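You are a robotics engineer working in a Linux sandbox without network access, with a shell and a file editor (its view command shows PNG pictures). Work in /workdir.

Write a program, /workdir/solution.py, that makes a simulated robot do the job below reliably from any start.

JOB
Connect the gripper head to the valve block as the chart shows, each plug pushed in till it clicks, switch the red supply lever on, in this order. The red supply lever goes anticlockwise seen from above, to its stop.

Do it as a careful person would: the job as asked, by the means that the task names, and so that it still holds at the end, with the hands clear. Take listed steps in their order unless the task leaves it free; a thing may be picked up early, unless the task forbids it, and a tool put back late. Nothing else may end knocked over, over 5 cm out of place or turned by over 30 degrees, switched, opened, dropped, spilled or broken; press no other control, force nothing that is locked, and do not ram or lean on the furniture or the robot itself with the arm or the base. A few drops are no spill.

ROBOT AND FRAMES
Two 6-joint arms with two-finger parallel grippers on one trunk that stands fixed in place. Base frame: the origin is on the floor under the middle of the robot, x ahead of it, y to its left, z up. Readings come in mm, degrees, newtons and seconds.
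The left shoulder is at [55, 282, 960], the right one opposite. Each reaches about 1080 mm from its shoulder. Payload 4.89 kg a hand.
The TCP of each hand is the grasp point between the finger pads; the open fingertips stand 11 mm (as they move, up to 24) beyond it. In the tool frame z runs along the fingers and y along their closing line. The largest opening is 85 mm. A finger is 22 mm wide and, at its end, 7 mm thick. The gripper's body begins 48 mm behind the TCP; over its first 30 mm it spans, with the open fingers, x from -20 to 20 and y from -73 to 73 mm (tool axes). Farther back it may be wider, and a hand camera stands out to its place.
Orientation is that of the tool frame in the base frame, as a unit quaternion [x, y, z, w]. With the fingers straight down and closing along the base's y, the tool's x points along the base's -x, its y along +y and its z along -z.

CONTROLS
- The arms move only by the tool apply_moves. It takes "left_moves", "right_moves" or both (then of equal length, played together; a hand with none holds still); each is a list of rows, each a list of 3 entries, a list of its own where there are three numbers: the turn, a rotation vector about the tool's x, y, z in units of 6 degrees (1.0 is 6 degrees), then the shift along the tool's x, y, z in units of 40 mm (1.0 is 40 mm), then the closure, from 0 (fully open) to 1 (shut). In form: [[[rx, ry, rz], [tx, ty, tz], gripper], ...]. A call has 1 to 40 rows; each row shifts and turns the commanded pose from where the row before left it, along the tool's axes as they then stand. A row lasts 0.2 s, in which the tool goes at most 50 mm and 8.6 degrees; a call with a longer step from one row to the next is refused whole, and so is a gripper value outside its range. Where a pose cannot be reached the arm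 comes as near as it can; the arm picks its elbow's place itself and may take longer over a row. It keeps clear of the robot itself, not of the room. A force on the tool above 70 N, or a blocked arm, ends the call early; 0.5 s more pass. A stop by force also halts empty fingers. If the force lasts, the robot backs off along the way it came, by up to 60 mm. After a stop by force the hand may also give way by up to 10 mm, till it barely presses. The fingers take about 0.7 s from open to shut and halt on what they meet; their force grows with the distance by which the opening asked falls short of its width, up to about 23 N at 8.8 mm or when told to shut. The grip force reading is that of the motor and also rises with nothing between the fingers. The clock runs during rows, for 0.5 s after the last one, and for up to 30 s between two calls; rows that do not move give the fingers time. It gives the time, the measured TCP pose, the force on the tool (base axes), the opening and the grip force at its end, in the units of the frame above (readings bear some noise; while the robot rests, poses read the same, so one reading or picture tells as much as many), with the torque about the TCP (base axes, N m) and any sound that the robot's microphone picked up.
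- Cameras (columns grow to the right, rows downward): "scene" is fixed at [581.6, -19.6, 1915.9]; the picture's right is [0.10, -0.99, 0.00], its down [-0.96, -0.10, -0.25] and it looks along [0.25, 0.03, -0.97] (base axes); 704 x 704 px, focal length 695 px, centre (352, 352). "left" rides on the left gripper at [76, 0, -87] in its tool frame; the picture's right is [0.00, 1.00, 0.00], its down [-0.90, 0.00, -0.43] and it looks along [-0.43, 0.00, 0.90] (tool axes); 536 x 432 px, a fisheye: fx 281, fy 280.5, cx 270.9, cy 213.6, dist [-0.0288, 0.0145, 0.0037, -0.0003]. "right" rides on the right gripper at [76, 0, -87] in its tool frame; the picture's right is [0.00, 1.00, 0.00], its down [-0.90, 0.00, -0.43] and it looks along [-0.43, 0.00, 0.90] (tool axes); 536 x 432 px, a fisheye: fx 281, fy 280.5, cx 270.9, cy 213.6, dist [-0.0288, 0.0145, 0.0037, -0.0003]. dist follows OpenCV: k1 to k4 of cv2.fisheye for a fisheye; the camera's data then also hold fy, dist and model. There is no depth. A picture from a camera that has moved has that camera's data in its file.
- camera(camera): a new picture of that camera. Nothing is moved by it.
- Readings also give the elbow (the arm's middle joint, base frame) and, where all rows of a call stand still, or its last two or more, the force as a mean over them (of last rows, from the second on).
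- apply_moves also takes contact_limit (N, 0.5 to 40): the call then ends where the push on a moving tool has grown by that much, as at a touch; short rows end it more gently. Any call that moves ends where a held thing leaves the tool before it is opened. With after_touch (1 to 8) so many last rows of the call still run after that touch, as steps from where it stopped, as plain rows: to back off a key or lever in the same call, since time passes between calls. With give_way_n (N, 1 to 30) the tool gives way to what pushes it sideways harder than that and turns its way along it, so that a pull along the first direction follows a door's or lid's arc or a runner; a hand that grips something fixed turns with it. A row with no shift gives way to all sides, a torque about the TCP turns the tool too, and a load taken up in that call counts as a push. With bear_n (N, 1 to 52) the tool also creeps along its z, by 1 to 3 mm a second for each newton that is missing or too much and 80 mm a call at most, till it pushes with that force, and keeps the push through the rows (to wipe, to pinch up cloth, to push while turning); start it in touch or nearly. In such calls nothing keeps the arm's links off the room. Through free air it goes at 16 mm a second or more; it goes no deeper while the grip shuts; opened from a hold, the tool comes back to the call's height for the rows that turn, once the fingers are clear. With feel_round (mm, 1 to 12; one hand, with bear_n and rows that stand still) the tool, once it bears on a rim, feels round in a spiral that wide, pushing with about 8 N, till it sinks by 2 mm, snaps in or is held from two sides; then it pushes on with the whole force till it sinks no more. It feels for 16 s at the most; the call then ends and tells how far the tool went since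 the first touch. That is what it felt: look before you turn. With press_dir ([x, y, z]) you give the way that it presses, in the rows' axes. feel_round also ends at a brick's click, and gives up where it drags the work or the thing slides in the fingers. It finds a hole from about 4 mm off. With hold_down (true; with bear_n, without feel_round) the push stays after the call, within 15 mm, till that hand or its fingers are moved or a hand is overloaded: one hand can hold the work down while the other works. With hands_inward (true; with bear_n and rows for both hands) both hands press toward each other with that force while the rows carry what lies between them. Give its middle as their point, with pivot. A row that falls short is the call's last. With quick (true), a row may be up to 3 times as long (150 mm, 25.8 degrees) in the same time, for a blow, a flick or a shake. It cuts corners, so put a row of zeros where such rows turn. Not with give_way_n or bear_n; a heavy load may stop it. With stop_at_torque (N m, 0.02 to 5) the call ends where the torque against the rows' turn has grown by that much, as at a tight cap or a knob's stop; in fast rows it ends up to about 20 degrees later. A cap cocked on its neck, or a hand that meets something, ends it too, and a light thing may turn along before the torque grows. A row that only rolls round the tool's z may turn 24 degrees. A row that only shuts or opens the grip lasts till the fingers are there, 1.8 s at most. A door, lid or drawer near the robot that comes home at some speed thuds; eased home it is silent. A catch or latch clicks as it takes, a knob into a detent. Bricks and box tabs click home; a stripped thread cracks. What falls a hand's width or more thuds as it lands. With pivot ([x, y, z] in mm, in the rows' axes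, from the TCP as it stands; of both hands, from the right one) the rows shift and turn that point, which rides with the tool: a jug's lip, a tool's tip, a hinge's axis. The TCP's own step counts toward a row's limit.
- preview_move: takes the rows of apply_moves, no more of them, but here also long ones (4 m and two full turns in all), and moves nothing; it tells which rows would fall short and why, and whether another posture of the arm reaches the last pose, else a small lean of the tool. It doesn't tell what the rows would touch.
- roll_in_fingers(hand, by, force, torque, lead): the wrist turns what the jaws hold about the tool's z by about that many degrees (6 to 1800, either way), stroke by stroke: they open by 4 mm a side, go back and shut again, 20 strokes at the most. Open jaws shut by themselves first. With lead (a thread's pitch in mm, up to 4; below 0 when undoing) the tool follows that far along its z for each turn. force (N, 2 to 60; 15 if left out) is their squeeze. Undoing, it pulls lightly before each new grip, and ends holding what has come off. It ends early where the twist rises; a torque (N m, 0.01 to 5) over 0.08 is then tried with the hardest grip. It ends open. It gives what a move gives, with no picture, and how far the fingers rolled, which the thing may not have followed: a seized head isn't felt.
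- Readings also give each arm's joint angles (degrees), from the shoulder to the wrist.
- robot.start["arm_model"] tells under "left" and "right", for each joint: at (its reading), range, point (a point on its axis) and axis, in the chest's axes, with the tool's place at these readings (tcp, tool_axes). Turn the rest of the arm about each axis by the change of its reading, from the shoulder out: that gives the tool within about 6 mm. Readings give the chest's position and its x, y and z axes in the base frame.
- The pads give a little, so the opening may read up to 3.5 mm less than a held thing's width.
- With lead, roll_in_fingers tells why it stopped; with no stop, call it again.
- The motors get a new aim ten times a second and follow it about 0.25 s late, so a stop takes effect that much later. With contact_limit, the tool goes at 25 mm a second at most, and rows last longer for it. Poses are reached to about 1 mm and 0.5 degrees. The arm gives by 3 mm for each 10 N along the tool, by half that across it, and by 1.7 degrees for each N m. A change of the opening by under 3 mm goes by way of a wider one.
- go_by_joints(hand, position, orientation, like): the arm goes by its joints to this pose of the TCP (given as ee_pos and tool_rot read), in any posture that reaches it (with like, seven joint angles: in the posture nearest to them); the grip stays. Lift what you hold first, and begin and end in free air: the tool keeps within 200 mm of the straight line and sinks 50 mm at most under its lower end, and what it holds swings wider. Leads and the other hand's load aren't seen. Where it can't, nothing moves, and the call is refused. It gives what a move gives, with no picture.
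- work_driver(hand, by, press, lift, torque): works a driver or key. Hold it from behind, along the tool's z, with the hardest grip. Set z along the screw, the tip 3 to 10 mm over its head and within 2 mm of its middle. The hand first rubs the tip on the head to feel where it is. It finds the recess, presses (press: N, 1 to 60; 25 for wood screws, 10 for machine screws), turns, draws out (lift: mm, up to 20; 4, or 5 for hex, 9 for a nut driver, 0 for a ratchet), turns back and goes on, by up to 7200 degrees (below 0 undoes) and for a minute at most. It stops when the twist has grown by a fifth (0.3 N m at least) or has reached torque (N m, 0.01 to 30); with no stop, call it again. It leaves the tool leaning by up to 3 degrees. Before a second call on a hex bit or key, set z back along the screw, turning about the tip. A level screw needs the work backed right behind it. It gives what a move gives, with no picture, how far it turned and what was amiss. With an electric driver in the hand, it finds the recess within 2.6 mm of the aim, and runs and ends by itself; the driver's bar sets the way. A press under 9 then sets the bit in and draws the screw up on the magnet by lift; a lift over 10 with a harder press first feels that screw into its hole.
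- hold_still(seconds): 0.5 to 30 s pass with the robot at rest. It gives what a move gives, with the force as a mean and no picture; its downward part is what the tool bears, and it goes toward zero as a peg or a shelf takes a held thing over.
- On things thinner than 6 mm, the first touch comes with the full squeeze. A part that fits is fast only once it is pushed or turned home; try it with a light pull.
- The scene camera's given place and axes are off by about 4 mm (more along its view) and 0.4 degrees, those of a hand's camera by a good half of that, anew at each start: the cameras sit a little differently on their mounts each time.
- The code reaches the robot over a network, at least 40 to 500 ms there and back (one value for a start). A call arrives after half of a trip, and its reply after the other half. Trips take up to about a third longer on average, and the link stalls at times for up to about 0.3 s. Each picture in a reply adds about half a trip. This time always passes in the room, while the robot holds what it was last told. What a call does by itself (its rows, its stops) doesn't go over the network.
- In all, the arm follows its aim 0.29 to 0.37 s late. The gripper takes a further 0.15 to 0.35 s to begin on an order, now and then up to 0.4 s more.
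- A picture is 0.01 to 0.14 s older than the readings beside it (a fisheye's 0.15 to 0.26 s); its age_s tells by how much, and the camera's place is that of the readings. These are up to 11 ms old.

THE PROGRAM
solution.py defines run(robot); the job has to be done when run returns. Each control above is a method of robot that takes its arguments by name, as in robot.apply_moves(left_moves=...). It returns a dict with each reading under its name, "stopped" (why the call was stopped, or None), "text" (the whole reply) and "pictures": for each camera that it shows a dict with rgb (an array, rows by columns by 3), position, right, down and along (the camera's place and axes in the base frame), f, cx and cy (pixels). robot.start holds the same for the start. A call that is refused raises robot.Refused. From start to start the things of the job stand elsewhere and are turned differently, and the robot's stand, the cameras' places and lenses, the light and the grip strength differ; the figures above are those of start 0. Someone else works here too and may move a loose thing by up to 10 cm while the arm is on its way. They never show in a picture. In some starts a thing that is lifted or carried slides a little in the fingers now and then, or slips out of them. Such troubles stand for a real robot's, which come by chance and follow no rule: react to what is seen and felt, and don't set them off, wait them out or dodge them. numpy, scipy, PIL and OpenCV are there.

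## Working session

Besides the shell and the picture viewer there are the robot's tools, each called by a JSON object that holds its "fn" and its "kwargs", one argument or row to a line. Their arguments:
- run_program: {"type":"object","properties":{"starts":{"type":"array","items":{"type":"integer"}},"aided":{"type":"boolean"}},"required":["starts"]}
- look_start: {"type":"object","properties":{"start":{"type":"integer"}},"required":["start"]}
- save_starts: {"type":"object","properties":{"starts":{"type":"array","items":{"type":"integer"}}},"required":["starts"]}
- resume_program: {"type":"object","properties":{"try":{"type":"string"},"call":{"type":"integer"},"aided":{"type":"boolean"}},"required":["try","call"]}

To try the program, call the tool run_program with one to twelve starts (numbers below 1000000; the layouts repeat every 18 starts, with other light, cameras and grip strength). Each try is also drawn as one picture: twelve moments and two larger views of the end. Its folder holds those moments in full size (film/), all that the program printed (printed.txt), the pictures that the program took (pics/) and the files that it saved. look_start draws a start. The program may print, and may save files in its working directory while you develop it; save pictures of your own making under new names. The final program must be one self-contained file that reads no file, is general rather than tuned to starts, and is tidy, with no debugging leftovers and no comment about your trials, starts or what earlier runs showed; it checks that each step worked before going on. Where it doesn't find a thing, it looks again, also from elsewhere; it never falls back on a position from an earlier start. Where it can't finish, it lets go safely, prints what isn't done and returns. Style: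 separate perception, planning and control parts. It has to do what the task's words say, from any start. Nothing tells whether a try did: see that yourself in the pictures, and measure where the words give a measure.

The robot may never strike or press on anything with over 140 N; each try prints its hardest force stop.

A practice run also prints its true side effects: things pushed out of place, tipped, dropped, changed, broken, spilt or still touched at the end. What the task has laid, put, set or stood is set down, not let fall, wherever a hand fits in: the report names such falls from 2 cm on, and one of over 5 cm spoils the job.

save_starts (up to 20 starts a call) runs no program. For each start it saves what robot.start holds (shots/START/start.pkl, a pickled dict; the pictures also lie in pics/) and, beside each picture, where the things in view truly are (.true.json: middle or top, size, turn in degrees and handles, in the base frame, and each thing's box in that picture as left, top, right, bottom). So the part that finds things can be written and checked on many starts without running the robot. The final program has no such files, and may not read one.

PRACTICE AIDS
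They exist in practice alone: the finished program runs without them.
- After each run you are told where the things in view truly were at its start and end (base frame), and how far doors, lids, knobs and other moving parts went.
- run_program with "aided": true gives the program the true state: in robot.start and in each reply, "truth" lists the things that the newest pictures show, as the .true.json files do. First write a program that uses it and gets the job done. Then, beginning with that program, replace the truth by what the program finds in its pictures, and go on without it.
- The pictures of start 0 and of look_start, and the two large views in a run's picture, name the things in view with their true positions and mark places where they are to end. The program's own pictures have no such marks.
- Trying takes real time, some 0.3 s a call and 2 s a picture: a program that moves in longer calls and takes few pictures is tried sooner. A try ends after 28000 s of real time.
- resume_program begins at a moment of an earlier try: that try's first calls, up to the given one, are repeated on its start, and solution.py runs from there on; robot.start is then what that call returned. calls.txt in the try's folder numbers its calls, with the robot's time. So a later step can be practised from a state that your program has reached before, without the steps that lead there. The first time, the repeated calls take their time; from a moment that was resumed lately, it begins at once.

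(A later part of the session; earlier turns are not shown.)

{"fn": "run_program", "kwargs": {
  "starts": [884742,509464,516002,362089,366269,607081,614180,555653,556396,701262,729994,594621]
}}

```text
start 884742: the program ran to its end; ended at 1809 s after 814 calls; force stops 0; side effects: none; picture: runs/036_start884742/film.png
truly, at the start (base frame, mm): blue air line middle [652.0, 404.0, 731.0]; air coupling middle [804.0, 381.0, 737.0], turned -104.0 degrees; air coupling middle [728.0, 368.0, 737.0], turned -104.0 degrees; blue air line middle [750.0, 299.0, 733.0]; air coupling middle [899.0, 338.0, 737.0], turned -80.0 degrees; air coupling middle [836.0, 295.0, 737.0], turned -80.0 degrees; blue air line middle [836.0, 212.0, 733.0]; air coupling middle [971.0, 269.0, 737.0], turned -58.0 degrees; air coupling middle [928.0, 206.0, 737.0], turned -58.0 degrees; blue air line middle [808.0, -290.0, 734.0]; air coupling middle [892.0, -265.0, 737.0], turned -87.0 degrees; air coupling middle [959.0, -292.0, 737.0], turned -81.0 degrees; grey sensor lead middle [874.0, -337.0, 734.0]; sensor plug middle [964.0, -357.0, 737.0], turned -113.0 degrees; sensor plug middle [1003.0, -407.0, 737.0], turned -106.0 degrees; grey sensor lead middle [791.0, -471.0, 733.0]
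truly, at the end (base frame, mm): blue air line middle [709.0, 36.0, 758.0]; air coupling middle [802.0, -55.0, 775.0], turned -90.0 degrees; air coupling middle [802.0, 97.0, 775.0], turned -90.0 degrees; blue air line middle [705.0, 46.0, 752.0]; air coupling middle [802.0, -89.0, 775.0], turned -90.0 degrees; air coupling middle [801.0, 165.0, 775.0], turned 90.0 degrees; blue air line middle [717.0, -9.0, 772.0]; air coupling middle [802.0, 63.0, 775.0], turned -90.0 degrees; air coupling middle [801.0, -123.0, 775.0], turned -89.0 degrees; blue air line middle [872.0, -204.0, 783.0]; air coupling middle [793.0, -267.0, 737.0], turned 115.0 degrees; air coupling middle [776.0, -168.0, 750.0], turned 166.0 degrees; grey sensor lead middle [711.0, -99.0, 753.0]; sensor plug middle [801.0, -224.0, 775.0], turned -92.0 degrees; sensor plug middle [802.0, 29.0, 775.0], turned 89.0 degrees; grey sensor lead middle [710.0, -117.0, 756.0]
The chart says: 1-B, 2-D, 3-A, 4-C, 5-F, 6-E
Port F: the plug is home.
Trouble: the plug has slipped out of the fingers
Port 5: the plug is home.
Port E: the plug is home.
Port 6: the plug is home.
Port B: the plug is home.
Port 1: the plug is home.
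Port 3: the plug is home.
Port A: the plug is home.
Port 4: the plug is home.
Port C: the plug is home.
Trouble: the loose leads can't be reached
Trouble: the loose leads can't be reached
Trouble: the loose leads can't be reached
Trouble: the loose leads can't be reached
Trouble: the loose leads can't be reached
Trouble: the fingers met something above the table
Trouble: the loose leads can't be reached
Trouble: the loose leads can't be reached
Trouble: the plug doesn't lie as it seemed to
Trouble: the fingers met something above the table
Trouble: the loose leads can't be reached
Trouble: the loose leads can't be reached
Trouble: the loose leads can't be reached
Trouble: the loose leads can't be reached
Trouble: the loose leads can't be reached
Trouble: the loose leads can't be reached
Trouble: the loose leads can't be reached
Trouble: the loose leads can't be reached
Trouble: the loose leads can't be reached
Trouble: the loose leads can't be reached
Trouble: the loose leads can't be reached
Trouble: the plug doesn't lie as it seemed to
Trouble: the fingers met something above the table
Trouble: the loose leads can't be reached
Trouble: the loose leads can't be reached
Trouble: the loose leads can't be reached
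Trouble: the loose leads can't be reached
Trouble: the loose leads can't be reached
Trouble: the loose leads can't be reached
Not done: these ports have no plug: 2, D.
Not done: the supply is not switched on.

start 509464: the program ran to its end; ended at 1023 s after 359 calls; force stops 0; side effects: none; picture: runs/036_start509464/film.png
truly, at the start (base frame, mm): blue air line middle [931.0, 504.0, 732.0]; air coupling middle [1082.0, 475.0, 737.0], turned -106.0 degrees; air coupling middle [1006.0, 465.0, 737.0], turned -106.0 degrees; blue air line middle [761.0, 445.0, 733.0]; air coupling middle [910.0, 407.0, 737.0], turned -109.0 degrees; air coupling middle [834.0, 400.0, 737.0], turned -109.0 degrees; blue air line middle [711.0, 393.0, 733.0]; air coupling middle [860.0, 355.0, 737.0], turned -109.0 degrees; air coupling middle [784.0, 348.0, 737.0], turned -109.0 degrees; blue air line middle [689.0, -147.0, 733.0]; air coupling middle [774.0, -143.0, 737.0], turned -100.0 degrees; air coupling middle [838.0, -185.0, 737.0], turned -100.0 degrees; grey sensor lead middle [933.0, -164.0, 736.0]; sensor plug middle [1014.0, -170.0, 737.0], turned -117.0 degrees; sensor plug middle [1063.0, -229.0, 737.0], turned -117.0 degrees; grey sensor lead middle [870.0, -238.0, 733.0]
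truly, at the end (base frame, mm): blue air line middle [758.0, 145.0, 756.0]; air coupling middle [852.0, 11.0, 775.0], turned -90.0 degrees; air coupling middle [852.0, 265.0, 775.0], turned 90.0 degrees; blue air line middle [812.0, 86.0, 764.0]; air coupling middle [852.0, 197.0, 775.0], turned -90.0 degrees; air coupling middle [852.0, 45.0, 775.0], turned 90.0 degrees; blue air line middle [773.0, 47.0, 752.0]; air coupling middle [852.0, 163.0, 775.0], turned -90.0 degrees; air coupling middle [852.0, -23.0, 775.0], turned -90.0 degrees; blue air line middle [766.0, 93.0, 749.0]; air coupling middle [852.0, 231.0, 775.0], turned -90.0 degrees; air coupling middle [852.0, -57.0, 775.0], turned -90.0 degrees; grey sensor lead middle [758.0, 6.0, 756.0]; sensor plug middle [852.0, 129.0, 774.0], turned -90.0 degrees; sensor plug middle [852.0, -125.0, 775.0], turned -90.0 degrees; grey sensor lead middle [745.0, 17.0, 749.0]
The chart says: 1-B, 2-D, 3-A, 4-C, 5-F, 6-E
Port 2: the plug is home.
Port D: the plug is home.
Port 4: the plug is home.
Port C: the plug is home.
Port 3: the plug is home.
Port A: the plug is home.
Port B: the plug is home.
Port 1: the plug is home.
Port 6: the plug is home.
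Port E: the plug is home.
Port F: the plug is home.
Port 5: the plug is home.
Done: all leads are connected and the supply is on.

start 516002: the program ran to its end; ended at 814 s after 345 calls; force stops 0; side effects: none; picture: runs/036_start516002/film.png
truly, at the start (base frame, mm): blue air line middle [798.0, 495.0, 733.0]; air coupling middle [947.0, 456.0, 737.0], turned -109.0 degrees; air coupling middle [871.0, 450.0, 737.0], turned -109.0 degrees; blue air line middle [904.0, 340.0, 733.0]; air coupling middle [1045.0, 352.0, 737.0], turned -69.0 degrees; air coupling middle [991.0, 313.0, 737.0], turned -66.0 degrees; blue air line middle [755.0, 358.0, 733.0]; air coupling middle [906.0, 333.0, 737.0], turned -104.0 degrees; air coupling middle [831.0, 320.0, 737.0], turned -104.0 degrees; blue air line middle [886.0, -209.0, 733.0]; air coupling middle [957.0, -175.0, 737.0], turned -59.0 degrees; air coupling middle [1033.0, -166.0, 737.0], turned -59.0 degrees; grey sensor lead middle [772.0, -273.0, 733.0]; sensor plug middle [849.0, -239.0, 737.0], turned -79.0 degrees; sensor plug middle [924.0, -255.0, 737.0], turned -79.0 degrees; grey sensor lead middle [873.0, -353.0, 733.0]
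truly, at the end (base frame, mm): blue air line middle [764.0, 91.0, 758.0]; air coupling middle [852.0, 231.0, 775.0], turned -90.0 degrees; air coupling middle [852.0, -57.0, 775.0], turned 89.0 degrees; blue air line middle [773.0, 86.0, 753.0]; air coupling middle [852.0, 163.0, 775.0], turned -90.0 degrees; air coupling middle [852.0, -23.0, 775.0], turned -90.0 degrees; blue air line middle [756.0, 94.0, 761.0]; air coupling middle [852.0, 197.0, 775.0], turned -90.0 degrees; air coupling middle [852.0, 45.0, 775.0], turned 90.0 degrees; blue air line middle [773.0, 147.0, 768.0]; air coupling middle [852.0, 265.0, 775.0], turned 90.0 degrees; air coupling middle [852.0, 11.0, 775.0], turned -90.0 degrees; grey sensor lead middle [749.0, -15.0, 750.0]; sensor plug middle [852.0, -91.0, 774.0], turned 90.0 degrees; sensor plug middle [852.0, 95.0, 775.0], turned -90.0 degrees; grey sensor lead middle [762.0, -7.0, 761.0]
The chart says: 1-B, 2-D, 3-A, 4-C, 5-F, 6-E
Port 2: the plug is home.
Port D: the plug is home.
Port 4: the plug is home.
Port C: the plug is home.
Port 6: the plug is home.
Port E: the plug is home.
Port F: the plug is home.
Port 5: the plug is home.
Port 3: the plug is home.
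Port A: the plug is home.
Port B: the plug is home.
Port 1: the plug is home.
Done: all leads are connected and the supply is on.

start 362089: the program ran to its end; ended at 897 s after 353 calls; force stops 0; side effects: none; picture: runs/036_start362089/film.png
truly, at the start (base frame, mm): blue air line middle [806.0, 286.0, 733.0]; air coupling middle [960.0, 275.0, 737.0], turned -99.0 degrees; air coupling middle [886.0, 255.0, 737.0], turned -99.0 degrees; blue air line middle [940.0, 140.0, 733.0]; air coupling middle [1065.0, 222.0, 737.0], turned -53.0 degrees; air coupling middle [1028.0, 155.0, 737.0], turned -53.0 degrees; blue air line middle [680.0, 116.0, 732.0]; air coupling middle [833.0, 109.0, 737.0], turned -97.0 degrees; air coupling middle [760.0, 87.0, 737.0], turned -97.0 degrees; blue air line middle [890.0, -405.0, 734.0]; air coupling middle [977.0, -392.0, 737.0], turned -89.0 degrees; air coupling middle [1039.0, -407.0, 737.0], turned -84.0 degrees; grey sensor lead middle [907.0, -431.0, 739.0]; sensor plug middle [977.0, -465.0, 737.0], turned 75.0 degrees; sensor plug middle [1046.0, -499.0, 738.0], turned 59.0 degrees; grey sensor lead middle [785.0, -559.0, 733.0]
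truly, at the end (base frame, mm): blue air line middle [757.0, -123.0, 751.0]; air coupling middle [852.0, -37.0, 775.0], turned -90.0 degrees; air coupling middle [852.0, -223.0, 775.0], turned 94.0 degrees; blue air line middle [752.0, -98.0, 769.0]; air coupling middle [852.0, -3.0, 775.0], turned -90.0 degrees; air coupling middle [852.0, -155.0, 775.0], turned 91.0 degrees; blue air line middle [776.0, -109.0, 750.0]; air coupling middle [852.0, -257.0, 775.0], turned -90.0 degrees; air coupling middle [852.0, 31.0, 775.0], turned -90.0 degrees; blue air line middle [773.0, -80.0, 761.0]; air coupling middle [852.0, -189.0, 775.0], turned -90.0 degrees; air coupling middle [852.0, 65.0, 775.0], turned -89.0 degrees; grey sensor lead middle [784.0, -188.0, 761.0]; sensor plug middle [852.0, -71.0, 774.0], turned 91.0 degrees; sensor plug middle [851.0, -325.0, 775.0], turned 89.0 degrees; grey sensor lead middle [783.0, -227.0, 750.0]
The chart says: 1-B, 2-D, 3-A, 4-C, 5-F, 6-E
Port 2: the plug is home.
Port D: the plug is home.
Port E: the plug is home.
Port 6: the plug is home.
Port F: the plug is home.
Port 5: the plug is home.
Port B: the plug is home.
Port 1: the plug is home.
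Port 4: the plug is home.
Port C: the plug is home.
Port 3: the plug is home.
Port A: the plug is home.
Done: all leads are connected and the supply is on.

start 366269: the program ran to its end; ended at 884 s after 344 calls; force stops 0; side effects: none; picture: runs/036_start366269/film.png
truly, at the start (base frame, mm): blue air line middle [882.0, 161.0, 735.0]; air coupling middle [1004.0, 171.0, 737.0], turned -59.0 degrees; air coupling middle [960.0, 108.0, 737.0], turned -59.0 degrees; blue air line middle [850.0, 234.0, 733.0]; air coupling middle [1004.0, 244.0, 737.0], turned -91.0 degrees; air coupling middle [933.0, 214.0, 737.0], turned -91.0 degrees; blue air line middle [702.0, 168.0, 733.0]; air coupling middle [852.0, 201.0, 737.0], turned -82.0 degrees; air coupling middle [787.0, 160.0, 737.0], turned -82.0 degrees; blue air line middle [859.0, -410.0, 733.0]; air coupling middle [942.0, -393.0, 737.0], turned -91.0 degrees; air coupling middle [1012.0, -424.0, 737.0], turned -91.0 degrees; grey sensor lead middle [785.0, -483.0, 733.0]; sensor plug middle [871.0, -461.0, 737.0], turned -86.0 degrees; sensor plug middle [936.0, -487.0, 737.0], turned -88.0 degrees; grey sensor lead middle [742.0, -549.0, 742.0]
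truly, at the end (base frame, mm): blue air line middle [723.0, -121.0, 763.0]; air coupling middle [802.0, -37.0, 775.0], turned -90.0 degrees; air coupling middle [802.0, -223.0, 775.0], turned -90.0 degrees; blue air line middle [707.0, -67.0, 763.0]; air coupling middle [802.0, 65.0, 775.0], turned -90.0 degrees; air coupling middle [802.0, -189.0, 775.0], turned 90.0 degrees; blue air line middle [704.0, -104.0, 759.0]; air coupling middle [802.0, -3.0, 775.0], turned -90.0 degrees; air coupling middle [802.0, -155.0, 775.0], turned 89.0 degrees; blue air line middle [737.0, -107.0, 759.0]; air coupling middle [802.0, 31.0, 775.0], turned 91.0 degrees; air coupling middle [801.0, -257.0, 775.0], turned -91.0 degrees; grey sensor lead middle [706.0, -205.0, 760.0]; sensor plug middle [801.0, -325.0, 775.0], turned 90.0 degrees; sensor plug middle [802.0, -71.0, 775.0], turned -90.0 degrees; grey sensor lead middle [709.0, -179.0, 757.0]
The chart says: 1-B, 2-D, 3-A, 4-C, 5-F, 6-E
Port 1: the plug is home.
Port B: the plug is home.
Port 5: the plug is home.
Port F: the plug is home.
Port D: the plug is home.
Port 2: the plug is home.
Port E: the plug is home.
Port 6: the plug is home.
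Port 4: the plug is home.
Port C: the plug is home.
Port 3: the plug is home.
Port A: the plug is home.
Done: all leads are connected and the supply is on.

start 607081: the program ran to its end; ended at 869 s after 332 calls; force stops 0; side effects: none; picture: runs/036_start607081/film.png
truly, at the start (base frame, mm): blue air line middle [740.0, 452.0, 733.0]; air coupling middle [893.0, 440.0, 737.0], turned -99.0 degrees; air coupling middle [819.0, 420.0, 737.0], turned -99.0 degrees; blue air line middle [862.0, 381.0, 737.0]; air coupling middle [1005.0, 396.0, 737.0], turned 110.0 degrees; air coupling middle [942.0, 342.0, 737.0], turned 62.0 degrees; blue air line middle [854.0, 334.0, 733.0]; air coupling middle [1000.0, 285.0, 737.0], turned -115.0 degrees; air coupling middle [923.0, 285.0, 737.0], turned -110.0 degrees; blue air line middle [856.0, -218.0, 735.0]; air coupling middle [946.0, -200.0, 737.0], turned -116.0 degrees; air coupling middle [995.0, -259.0, 737.0], turned -116.0 degrees; grey sensor lead middle [709.0, -313.0, 733.0]; sensor plug middle [791.0, -291.0, 737.0], turned -88.0 degrees; sensor plug middle [862.0, -319.0, 737.0], turned -88.0 degrees; grey sensor lead middle [756.0, -408.0, 733.0]
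truly, at the end (base frame, mm): blue air line middle [706.0, 48.0, 763.0]; air coupling middle [802.0, 147.0, 775.0], turned -90.0 degrees; air coupling middle [802.0, -5.0, 775.0], turned 89.0 degrees; blue air line middle [736.0, 45.0, 750.0]; air coupling middle [802.0, 181.0, 775.0], turned 90.0 degrees; air coupling middle [802.0, -107.0, 775.0], turned 90.0 degrees; blue air line middle [709.0, 1.0, 759.0]; air coupling middle [802.0, 113.0, 775.0], turned -90.0 degrees; air coupling middle [802.0, -73.0, 775.0], turned 90.0 degrees; blue air line middle [738.0, 85.0, 770.0]; air coupling middle [802.0, 215.0, 775.0], turned -90.0 degrees; air coupling middle [802.0, -39.0, 775.0], turned -90.0 degrees; grey sensor lead middle [710.0, -57.0, 747.0]; sensor plug middle [802.0, -175.0, 774.0], turned 90.0 degrees; sensor plug middle [802.0, 79.0, 775.0], turned -90.0 degrees; grey sensor lead middle [712.0, -62.0, 755.0]
The chart says: 1-B, 2-D, 3-A, 4-C, 5-F, 6-E
Port 2: the plug is home.
Port D: the plug is home.
Port 5: the plug is home.
Port F: the plug is home.
Port E: the plug is home.
Port 6: the plug is home.
Port B: the plug is home.
Port 1: the plug is home.
Port 4: the plug is home.
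Port C: the plug is home.
Port 3: the plug is home.
Port A: the plug is home.
Done: all leads are connected and the supply is on.

start 614180: the program ran to its end; ended at 972 s after 429 calls; force stops 0; side effects: none; picture: runs/036_start614180/film.png
truly, at the start (base frame, mm): blue air line middle [356.0, 141.0, 733.0]; air coupling middle [478.0, 234.0, 737.0], turned -57.0 degrees; air coupling middle [436.0, 170.0, 737.0], turned -57.0 degrees; blue air line middle [530.0, 184.0, 733.0]; air coupling middle [629.0, 302.0, 737.0], turned -45.0 degrees; air coupling middle [602.0, 231.0, 737.0], turned -45.0 degrees; blue air line middle [620.0, 136.0, 734.0]; air coupling middle [718.0, 229.0, 737.0], turned -30.0 degrees; air coupling middle [710.0, 153.0, 737.0], turned -30.0 degrees; blue air line middle [983.0, -242.0, 733.0]; air coupling middle [1003.0, -160.0, 737.0], turned -26.0 degrees; air coupling middle [1062.0, -110.0, 737.0], turned -26.0 degrees; grey sensor lead middle [889.0, -421.0, 733.0]; sensor plug middle [928.0, -345.0, 737.0], turned -40.0 degrees; sensor plug middle [996.0, -311.0, 737.0], turned -39.0 degrees; grey sensor lead middle [993.0, -441.0, 733.0]
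truly, at the end (base frame, mm): blue air line middle [677.0, -170.0, 760.0]; air coupling middle [664.0, -25.0, 775.0], turned -45.0 degrees; air coupling middle [795.0, -157.0, 775.0], turned 134.0 degrees; blue air line middle [653.0, -134.0, 757.0]; air coupling middle [616.0, 23.0, 775.0], turned -45.0 degrees; air coupling middle [819.0, -180.0, 775.0], turned 134.0 degrees; blue air line middle [611.0, -85.0, 758.0]; air coupling middle [747.0, -108.0, 775.0], turned -45.0 degrees; air coupling middle [640.0, -1.0, 775.0], turned -45.0 degrees; blue air line middle [619.0, -86.0, 765.0]; air coupling middle [592.0, 47.0, 775.0], turned -45.0 degrees; air coupling middle [771.0, -132.0, 775.0], turned 134.0 degrees; grey sensor lead middle [724.0, -215.0, 754.0]; sensor plug middle [843.0, -205.0, 774.0], turned 139.0 degrees; sensor plug middle [712.0, -73.0, 775.0], turned -45.0 degrees; grey sensor lead middle [720.0, -188.0, 759.0]
The chart says: 1-B, 2-D, 3-A, 4-C, 5-F, 6-E
Port 2: the plug is home.
Port D: the plug is home.
Port 5: the plug is home.
Port F: the plug is home.
Port 6: the plug is home.
Port E: the plug is home.
Port 4: the plug is home.
Port C: the plug is home.
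Port 3: the plug is home.
Port A: the plug is home.
Port B: the plug is home.
Port 1: the plug is home.
Done: all leads are connected and the supply is on.

start 555653: the program ran to its end; ended at 966 s after 441 calls; force stops 0; side effects: none; picture: runs/036_start555653/film.png
truly, at the start (base frame, mm): blue air line middle [382.0, 157.0, 733.0]; air coupling middle [512.0, 240.0, 737.0], turned -62.0 degrees; air coupling middle [465.0, 180.0, 737.0], turned -62.0 degrees; blue air line middle [560.0, 150.0, 733.0]; air coupling middle [696.0, 223.0, 737.0], turned -66.0 degrees; air coupling middle [644.0, 166.0, 737.0], turned -66.0 degrees; blue air line middle [548.0, -131.0, 733.0]; air coupling middle [594.0, 16.0, 737.0], turned -22.0 degrees; air coupling middle [597.0, -61.0, 737.0], turned -22.0 degrees; blue air line middle [956.0, -190.0, 735.0]; air coupling middle [990.0, -108.0, 737.0], turned -48.0 degrees; air coupling middle [1063.0, -83.0, 737.0], turned -48.0 degrees; grey sensor lead middle [950.0, -356.0, 733.0]; sensor plug middle [999.0, -286.0, 737.0], turned -48.0 degrees; sensor plug middle [1072.0, -262.0, 737.0], turned -48.0 degrees; grey sensor lead middle [946.0, -426.0, 733.0]
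truly, at the end (base frame, mm): blue air line middle [609.0, -106.0, 762.0]; air coupling middle [771.0, -133.0, 775.0], turned -45.0 degrees; air coupling middle [592.0, 47.0, 775.0], turned 135.0 degrees; blue air line middle [666.0, -136.0, 763.0]; air coupling middle [616.0, 23.0, 775.0], turned -44.0 degrees; air coupling middle [819.0, -181.0, 775.0], turned 135.0 degrees; blue air line middle [689.0, -138.0, 757.0]; air coupling middle [795.0, -157.0, 775.0], turned -45.0 degrees; air coupling middle [664.0, -25.0, 775.0], turned -44.0 degrees; blue air line middle [640.0, -136.0, 760.0]; air coupling middle [747.0, -109.0, 775.0], turned -45.0 degrees; air coupling middle [640.0, -1.0, 774.0], turned -44.0 degrees; grey sensor lead middle [723.0, -174.0, 757.0]; sensor plug middle [688.0, -49.0, 775.0], turned -45.0 degrees; sensor plug middle [867.0, -229.0, 774.0], turned 8.0 degrees; grey sensor lead middle [730.0, -185.0, 758.0]
The chart says: 1-B, 2-D, 3-A, 4-C, 5-F, 6-E
Port 4: the plug is home.
Port C: the plug is home.
Port 5: the plug is home.
Port F: the plug is home.
Port 6: the plug is home.
Port E: the plug is home.
Port B: the plug is home.
Port 1: the plug is home.
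Port 2: the plug is home.
Port D: the plug is home.
Port A: the plug is home.
Port 3: the plug is home.
Done: all leads are connected and the supply is on.

start 556396: the program ran to its end; ended at 1133 s after 419 calls; force stops 0; side effects: none; picture: runs/036_start556396/film.png
truly, at the start (base frame, mm): blue air line middle [340.0, 144.0, 732.0]; air coupling middle [469.0, 228.0, 737.0], turned -62.0 degrees; air coupling middle [422.0, 167.0, 737.0], turned -62.0 degrees; blue air line middle [376.0, 71.0, 733.0]; air coupling middle [509.0, 149.0, 737.0], turned -64.0 degrees; air coupling middle [459.0, 91.0, 737.0], turned -64.0 degrees; blue air line middle [673.0, 88.0, 787.0]; air coupling middle [717.0, 189.0, 737.0], turned -14.0 degrees; air coupling middle [731.0, 114.0, 737.0], turned -14.0 degrees; blue air line middle [967.0, -345.0, 733.0]; air coupling middle [991.0, -271.0, 737.0], turned -9.0 degrees; air coupling middle [1032.0, -207.0, 737.0], turned -9.0 degrees; grey sensor lead middle [962.0, -252.0, 733.0]; sensor plug middle [979.0, -169.0, 737.0], turned -24.0 degrees; sensor plug middle [1037.0, -118.0, 737.0], turned -24.0 degrees; grey sensor lead middle [955.0, -500.0, 733.0]
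truly, at the end (base frame, mm): blue air line middle [663.0, -140.0, 755.0]; air coupling middle [819.0, -181.0, 775.0], turned -45.0 degrees; air coupling middle [616.0, 23.0, 775.0], turned -45.0 degrees; blue air line middle [609.0, -102.0, 749.0]; air coupling middle [771.0, -133.0, 775.0], turned -45.0 degrees; air coupling middle [592.0, 47.0, 775.0], turned 135.0 degrees; blue air line middle [615.0, -100.0, 762.0]; air coupling middle [747.0, -108.0, 775.0], turned -45.0 degrees; air coupling middle [640.0, -1.0, 775.0], turned -45.0 degrees; blue air line middle [680.0, -166.0, 753.0]; air coupling middle [795.0, -156.0, 775.0], turned -45.0 degrees; air coupling middle [664.0, -25.0, 775.0], turned -45.0 degrees; grey sensor lead middle [699.0, -185.0, 759.0]; sensor plug middle [712.0, -74.0, 775.0], turned 135.0 degrees; sensor plug middle [843.0, -205.0, 774.0], turned 134.0 degrees; grey sensor lead middle [720.0, -211.0, 755.0]
The chart says: 1-B, 2-D, 3-A, 4-C, 5-F, 6-E
Port B: the plug is home.
Port 1: the plug is home.
Port 2: the plug is home.
Port D: the plug is home.
Port 5: the plug is home.
Port F: the plug is home.
Port 4: the plug is home.
Port C: the plug is home.
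Port 3: the plug is home.
Port A: the plug is home.
Port 6: the plug is home.
Port E: the plug is home.
Done: all leads are connected and the supply is on.

start 701262: the program ran to its end; ended at 875 s after 346 calls; force stops 0; side effects: none; picture: runs/036_start701262/film.png
truly, at the start (base frame, mm): blue air line middle [668.0, 420.0, 728.0]; air coupling middle [812.0, 366.0, 737.0], turned -117.0 degrees; air coupling middle [735.0, 370.0, 737.0], turned -117.0 degrees; blue air line middle [843.0, 243.0, 733.0]; air coupling middle [996.0, 253.0, 737.0], turned -91.0 degrees; air coupling middle [926.0, 223.0, 737.0], turned -91.0 degrees; blue air line middle [680.0, 275.0, 734.0]; air coupling middle [817.0, 206.0, 737.0], turned -122.0 degrees; air coupling middle [741.0, 216.0, 737.0], turned -121.0 degrees; blue air line middle [869.0, -387.0, 733.0]; air coupling middle [934.0, -333.0, 737.0], turned -62.0 degrees; air coupling middle [1011.0, -328.0, 737.0], turned -62.0 degrees; grey sensor lead middle [912.0, -274.0, 733.0]; sensor plug middle [988.0, -221.0, 737.0], turned -115.0 degrees; sensor plug middle [1038.0, -279.0, 737.0], turned -115.0 degrees; grey sensor lead middle [686.0, -464.0, 733.0]
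truly, at the end (base frame, mm): blue air line middle [706.0, 42.0, 767.0]; air coupling middle [802.0, -89.0, 775.0], turned -91.0 degrees; air coupling middle [802.0, 165.0, 775.0], turned 90.0 degrees; blue air line middle [712.0, -13.0, 754.0]; air coupling middle [802.0, 131.0, 775.0], turned -90.0 degrees; air coupling middle [802.0, -157.0, 775.0], turned 89.0 degrees; blue air line middle [712.0, -9.0, 755.0]; air coupling middle [802.0, -123.0, 774.0], turned -91.0 degrees; air coupling middle [802.0, 63.0, 775.0], turned -90.0 degrees; blue air line middle [709.0, -4.0, 755.0]; air coupling middle [802.0, -55.0, 775.0], turned -90.0 degrees; air coupling middle [802.0, 97.0, 775.0], turned -90.0 degrees; grey sensor lead middle [706.0, -103.0, 764.0]; sensor plug middle [802.0, -191.0, 774.0], turned 90.0 degrees; sensor plug middle [802.0, -5.0, 775.0], turned -90.0 degrees; grey sensor lead middle [706.0, -86.0, 754.0]
The chart says: 1-B, 2-D, 3-A, 4-C, 5-F, 6-E
Port 2: the plug is home.
Port D: the plug is home.
Port 4: the plug is home.
Port C: the plug is home.
Port B: the plug is home.
Port 1: the plug is home.
Port A: the plug is home.
Port 3: the plug is home.
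Port 5: the plug is home.
Port F: the plug is home.
Port 6: the plug is home.
Port E: the plug is home.
Done: all leads are connected and the supply is on.

start 729994: the program ran to its end; ended at 913 s after 376 calls; force stops 0; side effects: none; picture: runs/036_start729994/film.png
truly, at the start (base frame, mm): blue air line middle [674.0, 371.0, 733.0]; air coupling middle [828.0, 376.0, 737.0], turned -93.0 degrees; air coupling middle [756.0, 348.0, 737.0], turned -93.0 degrees; blue air line middle [706.0, 283.0, 733.0]; air coupling middle [852.0, 330.0, 737.0], turned -77.0 degrees; air coupling middle [791.0, 284.0, 737.0], turned -77.0 degrees; blue air line middle [825.0, 352.0, 735.0]; air coupling middle [948.0, 272.0, 737.0], turned -116.0 degrees; air coupling middle [871.0, 275.0, 737.0], turned -116.0 degrees; blue air line middle [733.0, -331.0, 733.0]; air coupling middle [814.0, -304.0, 737.0], turned -84.0 degrees; air coupling middle [887.0, -328.0, 737.0], turned -84.0 degrees; grey sensor lead middle [831.0, -270.0, 735.0]; sensor plug middle [909.0, -270.0, 737.0], turned -92.0 degrees; sensor plug middle [978.0, -305.0, 737.0], turned -92.0 degrees; grey sensor lead middle [847.0, -377.0, 733.0]
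truly, at the end (base frame, mm): blue air line middle [707.0, 19.0, 769.0]; air coupling middle [802.0, 97.0, 775.0], turned -90.0 degrees; air coupling middle [802.0, -55.0, 776.0], turned 91.0 degrees; blue air line middle [718.0, -12.0, 759.0]; air coupling middle [802.0, -123.0, 775.0], turned -91.0 degrees; air coupling middle [802.0, 63.0, 775.0], turned -90.0 degrees; blue air line middle [724.0, -6.0, 753.0]; air coupling middle [802.0, -157.0, 775.0], turned -90.0 degrees; air coupling middle [802.0, 131.0, 775.0], turned 90.0 degrees; blue air line middle [724.0, 47.0, 759.0]; air coupling middle [802.0, 165.0, 775.0], turned 90.0 degrees; air coupling middle [802.0, -89.0, 775.0], turned -90.0 degrees; grey sensor lead middle [705.0, -104.0, 749.0]; sensor plug middle [801.0, -225.0, 774.0], turned -91.0 degrees; sensor plug middle [802.0, 29.0, 774.0], turned -90.0 degrees; grey sensor lead middle [714.0, -78.0, 751.0]
The chart says: 1-B, 2-D, 3-A, 4-C, 5-F, 6-E
Port D: the plug is home.
Port 2: the plug is home.
Port 5: the plug is home.
Port F: the plug is home.
Port E: the plug is home.
Port 6: the plug is home.
Port B: the plug is home.
Port 1: the plug is home.
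Port 4: the plug is home.
Port C: the plug is home.
Port 3: the plug is home.
Port A: the plug is home.
Done: all leads are connected and the supply is on.

start 594621: the program ran to its end; ended at 814 s after 331 calls; force stops 0; side effects: none; picture: runs/036_start594621/film.png
truly, at the start (base frame, mm): blue air line middle [854.0, 407.0, 732.0]; air coupling middle [1006.0, 387.0, 737.0], turned -102.0 degrees; air coupling middle [931.0, 372.0, 737.0], turned -102.0 degrees; blue air line middle [756.0, 338.0, 733.0]; air coupling middle [908.0, 316.0, 737.0], turned -103.0 degrees; air coupling middle [833.0, 301.0, 737.0], turned -103.0 degrees; blue air line middle [697.0, 234.0, 733.0]; air coupling middle [850.0, 228.0, 737.0], turned -97.0 degrees; air coupling middle [777.0, 205.0, 737.0], turned -97.0 degrees; blue air line middle [888.0, -324.0, 733.0]; air coupling middle [953.0, -269.0, 737.0], turned -62.0 degrees; air coupling middle [1029.0, -264.0, 737.0], turned -62.0 degrees; grey sensor lead middle [860.0, -444.0, 734.0]; sensor plug middle [929.0, -395.0, 737.0], turned -67.0 degrees; sensor plug middle [1006.0, -397.0, 737.0], turned -67.0 degrees; grey sensor lead middle [712.0, -466.0, 733.0]
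truly, at the end (base frame, mm): blue air line middle [706.0, -4.0, 756.0]; air coupling middle [802.0, 97.0, 775.0], turned -90.0 degrees; air coupling middle [802.0, -55.0, 775.0], turned 88.0 degrees; blue air line middle [709.0, -48.0, 758.0]; air coupling middle [802.0, 63.0, 775.0], turned -90.0 degrees; air coupling middle [802.0, -123.0, 775.0], turned 89.0 degrees; blue air line middle [713.0, -20.0, 751.0]; air coupling middle [802.0, 131.0, 775.0], turned -90.0 degrees; air coupling middle [802.0, -157.0, 775.0], turned -90.0 degrees; blue air line middle [725.0, 45.0, 762.0]; air coupling middle [802.0, 165.0, 774.0], turned 91.0 degrees; air coupling middle [802.0, -89.0, 775.0], turned -90.0 degrees; grey sensor lead middle [711.0, -105.0, 747.0]; sensor plug middle [801.0, -225.0, 774.0], turned 91.0 degrees; sensor plug middle [802.0, 29.0, 774.0], turned -90.0 degrees; grey sensor lead middle [711.0, -115.0, 760.0]
The chart says: 1-B, 2-D, 3-A, 4-C, 5-F, 6-E
Port 5: the plug is home.
Port F: the plug is home.
Port D: the plug is home.
Port 2: the plug is home.
Port 4: the plug is home.
Port C: the plug is home.
Trouble: the left arm's move ended early: stopped in row 10 (left hand): the held thing left the tool; the commanded pose is now the measured one
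Port 3: the plug is home.
Port A: the plug is home.
Port E: the plug is home.
Port 6: the plug is home.
Port B: the plug is home.
Port 1: the plug is home.
Done: all leads are connected and the supply is on.
```

View /workdir/runs/036_start884742/film.png

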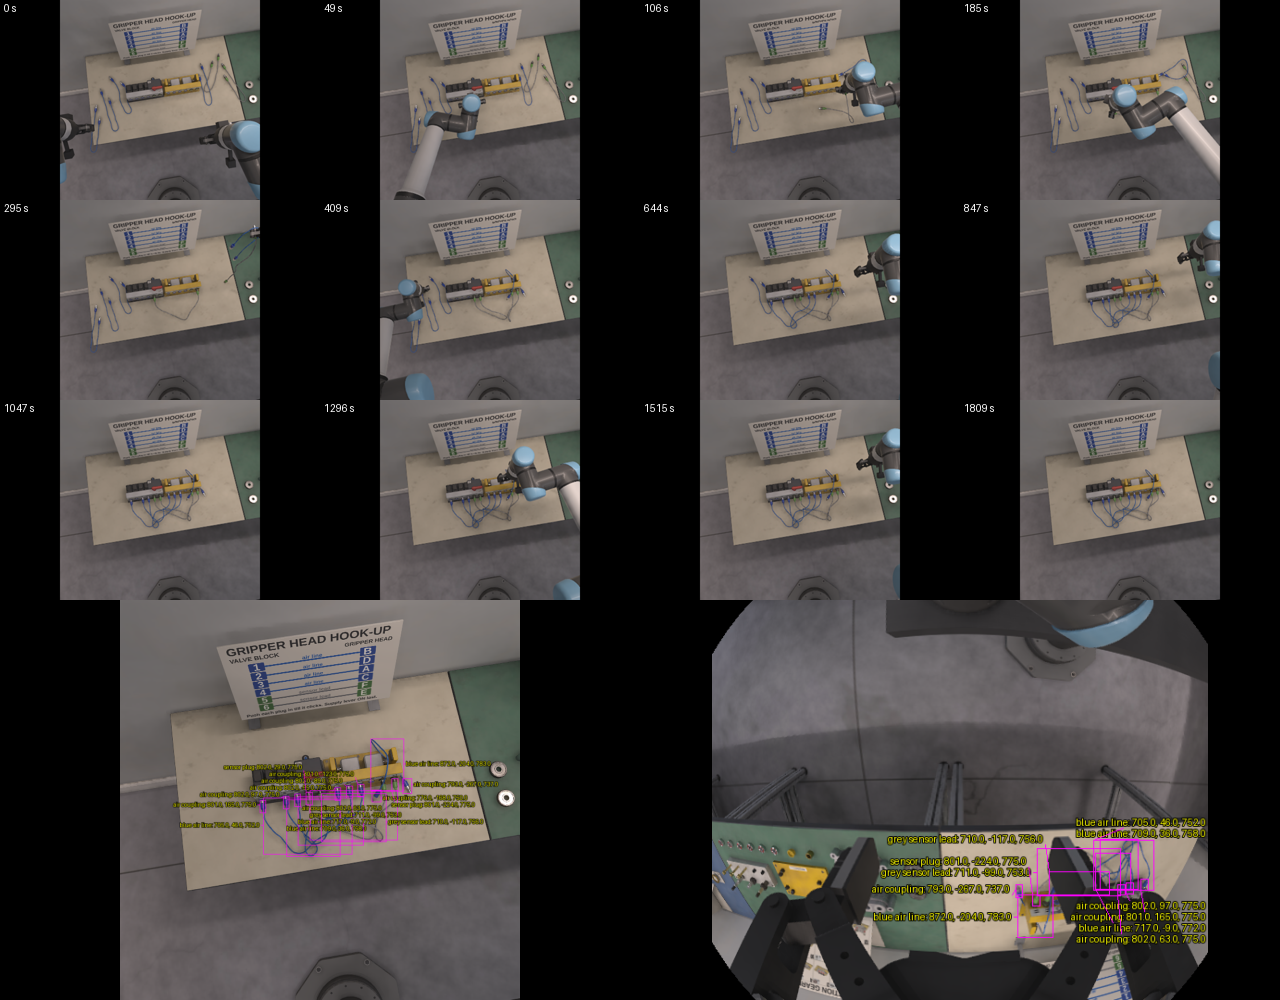

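```bash
cd /workdir && ls runs/036_start884742 && ls runs/036_start884742/pics | grep png | tr '\n' ' ' | head -c 3000; echo; sed -n 1,5p runs/036_start884742/calls.txt | cut -c1-200; cat tmp/data.py; cat tmp/dbg.py
```

```text
calls.txt
film
film.png
pics
printed.txt
solution.py
000_left.png 000_right.png 000_scene.png 002_left.png 006_right.png 009_right.png 011_right.png 014_right.png 016_right.png 019_right.png 021_right.png 025_left.png 028_left.png 030_left.png 033_left.png 035_left.png 038_left.png 041_left.png 045_right.png 059_right.png 067_right.png 069_right.png 083_right.png 085_right.png 096_right.png 098_right.png 105_right.png 108_right.png 140_right.png 142_right.png 144_right.png 156_right.png 158_right.png 169_right.png 171_right.png 178_right.png 191_right.png 194_right.png 197_left.png 199_left.png 201_left.png 213_left.png 215_left.png 226_left.png 228_left.png 234_left.png 246_right.png 248_right.png 252_left.png 254_left.png 256_left.png 266_left.png 268_left.png 281_left.png 283_left.png 290_left.png 301_right.png 304_right.png 307_left.png 309_left.png 311_left.png 322_left.png 324_left.png 337_left.png 339_left.png 346_left.png 358_right.png 360_right.png 362_right.png 364_right.png 366_right.png 368_right.png 370_right.png 373_right.png 376_right.png 378_right.png 380_right.png 382_right.png 384_right.png 386_right.png 389_right.png 391_right.png 393_right.png 395_right.png 398_right.png 400_right.png 403_right.png 405_right.png 407_right.png 409_right.png 411_right.png 413_right.png 416_right.png 418_right.png 420_right.png 422_right.png 425_right.png 427_right.png 429_right.png 431_right.png 433_right.png 436_right.png 438_right.png 440_right.png 442_right.png 444_right.png 446_right.png 448_right.png 451_right.png 453_right.png 469_right.png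 471_right.png 473_right.png 475_right.png 477_right.png 479_right.png 481_right.png 492_right.png 494_right.png 496_right.png 498_right.png 500_right.png 502_right.png 504_right.png 506_right.png 509_right.png 511_right.png 513_right.png 515_right.png 517_right.png 519_right.png 521_right.png 524_right.png 538_right.png 540_right.png 542_right.png 544_right.png 546_right.png 549_right.png 551_right.png 553_right.png 556_right.png 559_right.png 561_right.png 563_right.png 565_right.png 567_right.png 577_right.png 579_right.png 581_right.png 583_right.png 585_right.png 587_right.png 589_right.png 591_right.png 594_right.png 596_right.png 598_right.png 600_right.png 602_right.png 604_right.png 608_right.png 610_right.png 612_right.png 614_right.png 616_right.png 618_right.png 621_right.png 623_right.png 625_right.png 627_right.png 629_right.png 631_right.png 634_right.png 636_right.png 638_right.png 640_right.png 642_right.png 644_right.png 648_right.png 650_right.png 652_right.png 654_right.png 656_right.png 658_right.png 661_right.png 663_right.png 665_right.png 667_right.png 669_right.png 671_right.png 674_right.png 676_right.png 678_right.png 680_right.png 682_right.png 684_right.png 686_right.png 688_right.png 691_right.png 694_right.png 696_right.png 698_right.png 700_right.png 702_right.png 704_right.png 707_right.png 709_right.png 711_right.png 713_right.png 715_right.png 717_right.png 720_right.png 722_right.png 724_right.png 726_right.png 728_right
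1 2.3 s apply_moves
2 2.6 s camera
3 5.6 s apply_moves
4 7.9 s apply_moves
5 8.2 s camera
import sys; sys.path.insert(0,'/workdir')
from lib import *
import lib; lib.log=print
import pickle,json,time,glob
np.set_printoptions(precision=2,suppress=True,linewidth=200)
def mk(d):
    v=View.__new__(View); v.__dict__.update(d); return v
def load(run):
    D=pickle.load(open(run+'/data.pkl','rb'))
    for k in D:
        if k=='views': D[k]=[(s,mk(v)) for s,v in D[k]]
        elif k=='start': D[k]=[mk(v) for v in D[k]]
        elif k=='coarse': D[k]=Bench(**D[k])
        else: D[k]=mk(D[k])
    return D
def png(f):
    p=json.load(open(f[:-4]+'.json')); p['rgb']=cv2.imread(f)[...,::-1].copy(); return View(p)
def tile(ims,cols):
    h=max(i.shape[0] for i in ims); w=max(i.shape[1] for i in ims)
    ims=[cv2.copyMakeBorder(i,0,h-i.shape[0],0,w-i.shape[1],0) for i in ims]
    while len(ims)%cols: ims.append(np.zeros_like(ims[0]))
    return np.vstack([np.hstack(ims[i:i+cols]) for i in range(0,len(ims),cols)])
def save(im,f='/workdir/tmp/z.png'): cv2.imwrite(f,np.ascontiguousarray(im[...,::-1]) if im.ndim==3 else im)
RUNS={i:f'/workdir/runs/006_start{i}' for i in [1,2,7,10,13,16]}
def views(run):
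    D=pickle.load(open(f'/workdir/runs/{run}/views.pkl','rb'))
    return (Bench(**D['bench']) if D['bench'] else None),[(t,s,w,mk(v)) for t,s,w,v in D['views']]
def near(V,t): return min(V,key=lambda x:abs(x[0]-t))


np.set_printoptions(precision=1, suppress=True, linewidth=200)
CLOCK, VIEWS, LOG = [0.0], [], []
_print = print
def log(*a):
    LOG.append("%5.0f " % CLOCK[0] + " ".join(str(x) for x in a))
def print(*a):
    log(*a)
def run(robot):
    import pickle, traceback
    job = Job(robot)
    job.MAX_TROUBLES, job.MAX_STEPS = 16, 50
    try:
        job.run()
    except Exception:
        log(traceback.format_exc()); _print(traceback.format_exc()[-200:])
    open('log.txt', 'w').write("\n".join(LOG) + "\n")
    pickle.dump({'bench': job.bench and vars(job.bench), 'views': [(t, s, w, vars(v)) for t, s, w, v in VIEWS]}, open('views.pkl', 'wb'))
    _print(CLOCK[0], sum('Trouble' in l for l in LOG), LOG[-1][-90:])
```

```bash
cd /workdir && R=runs/036_start884742 && ls $R/film && python3 - <<'E'
import cv2,numpy as np,glob
R='/workdir/runs/036_start884742/'
ims=[cv2.imread(R+f'pics/{n}.png') for n in ['140_right','142_right','144_right','156_right','358_right','360_right','362_right','453_right','469_right']]
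cv2.imwrite('/workdir/tmp/z.png',np.vstack([np.hstack(ims[i:i+3]) for i in (0,3,6)]))
E
sed -n 136,160p $R/calls.txt
```

```text
00_0s.png
01_49s.png
02_106s.png
03_185s.png
04_295s.png
05_409s.png
06_644s.png
07_847s.png
08_1047s.png
09_1296s.png
10_1515s.png
11_1809s.png
136 340.6 s apply_moves
137 341.0 s camera
138 344.7 s apply_moves
139 345.1 s camera
140 347.4 s apply_moves
141 349.1 s apply_moves
142 350.6 s apply_moves
143 352.1 s apply_moves
144 356.6 s apply_moves
145 357.0 s camera
146 359.3 s apply_moves
147 360.8 s apply_moves
148 362.1 s apply_moves
149 363.4 s apply_moves
150 364.7 s apply_moves
151 367.2 s apply_moves
152 370.4 s apply_moves
153 372.3 s apply_moves
154 373.4 s apply_moves
155 382.1 s apply_moves
156 383.9 s apply_moves
157 384.2 s camera
158 387.3 s apply_moves
159 387.6 s camera
160 392.1 s apply_moves
```

View /workdir/tmp/z.png

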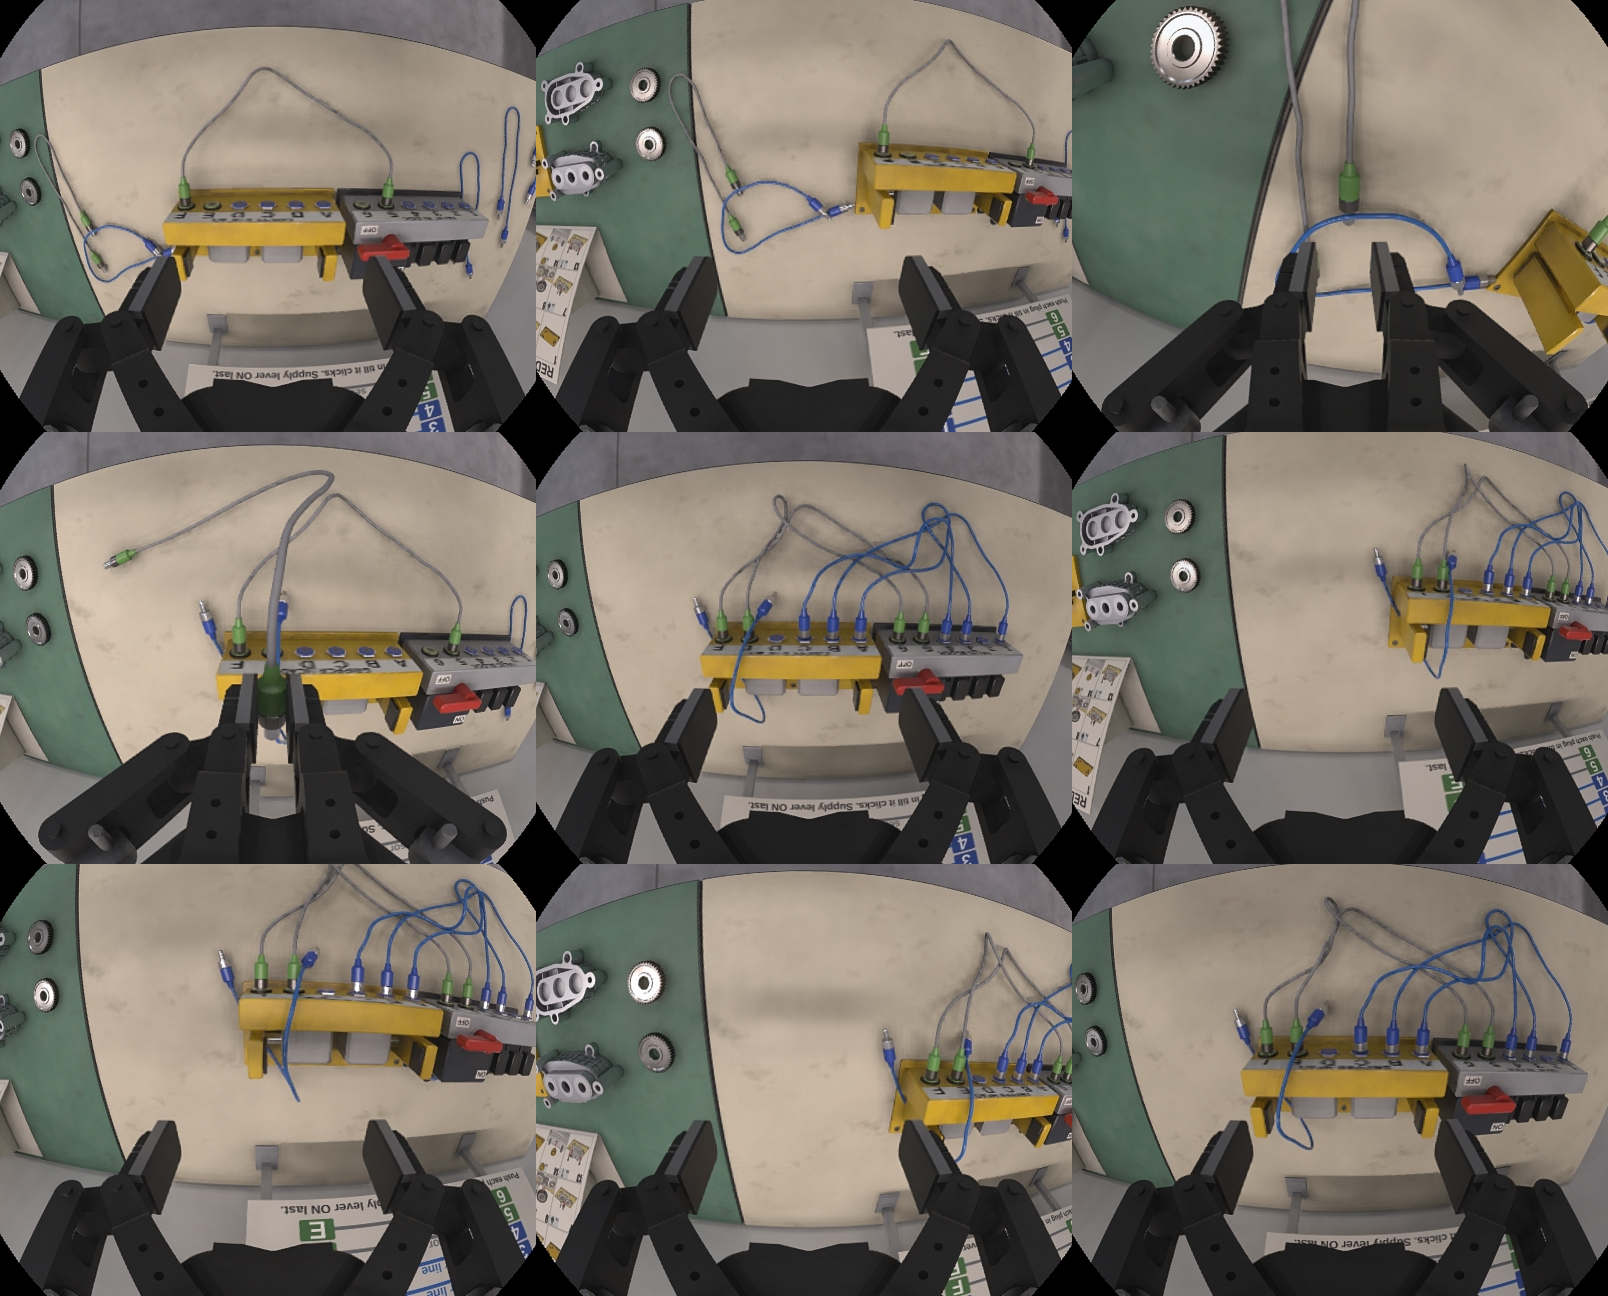

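```bash
cd /workdir && ls -t tmp | head -50 | tr '\n' ' '; echo; ls runs | grep -v _start | head; ls runs | sed 's/_start.*//' | uniq -c | tr '\n' ' '; echo; grep -l resume tmp/*.py; sed -n 335,365p runs/036_start884742/calls.txt | tr '\n' ';'; cat runs/036_start884742/pics/358_right.json | head -c 900
```

```text
z.png final.sh final_candidate.py src_035 c7.py c6.py c5.py src_034 fb3.py fb4.py fb2.py txt.py src_031 src_029 clean.py head.py ed13.py true_bench.pkl fb.py src_027 eq.py lib026.py ed12.py ed11.py lint.py src_026 ed10.py sum.sh ed9.py src_025 stage.py t_land.py sabotage.py ed1.py ed2.py hook.py ends.py lays.py z1.png src_021 haul.py pair3.py pair2.py pair.py d25.py dbg.py src_017 gt.py gv.py t_lay.py 
      1 002       1 003       1 004       1 005       6 006       4 007       6 008       2 009       6 013       1 014       1 015       1 016       7 017      12 018       3 019       3 020       3 021      12 022       1 023       3 024       1 025      12 026      12 027      12 028       8 030      12 031       1 032       1 033      12 034      12 035      12 036 
335 822.8 s apply_moves;336 823.2 s camera;337 826.1 s apply_moves;338 826.5 s camera;339 830.0 s apply_moves;340 833.1 s apply_moves;341 833.4 s camera;342 837.4 s apply_moves;343 837.8 s camera;344 840.8 s apply_moves;345 841.1 s camera;346 844.2 s apply_moves;347 844.5 s camera;348 847.3 s apply_moves;349 847.6 s camera;350 850.6 s apply_moves;351 851.0 s camera;352 854.5 s apply_moves;353 858.0 s apply_moves;354 858.3 s camera;355 861.6 s apply_moves;356 861.9 s camera;357 865.6 s apply_moves;358 866.0 s camera;359 869.2 s apply_moves;360 869.5 s camera;361 872.2 s apply_moves;362 872.6 s camera;363 875.6 s apply_moves;364 875.9 s camera;365 879.5 s apply_moves;{"position": [675.3, -121.3, 1088.0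], "right": [-0.0077, 1.0, 0.0009], "down": [0.902, 0.0065, 0.4316], "along": [0.4316, 0.0042, -0.902], "f": 281.0, "cx": 270.9, "cy": 213.6, "fy": 280.5, "dist": [-0.0288, 0.0145, 0.0037, -0.0003], "model": "fisheye", "age_s": 0.175}
```

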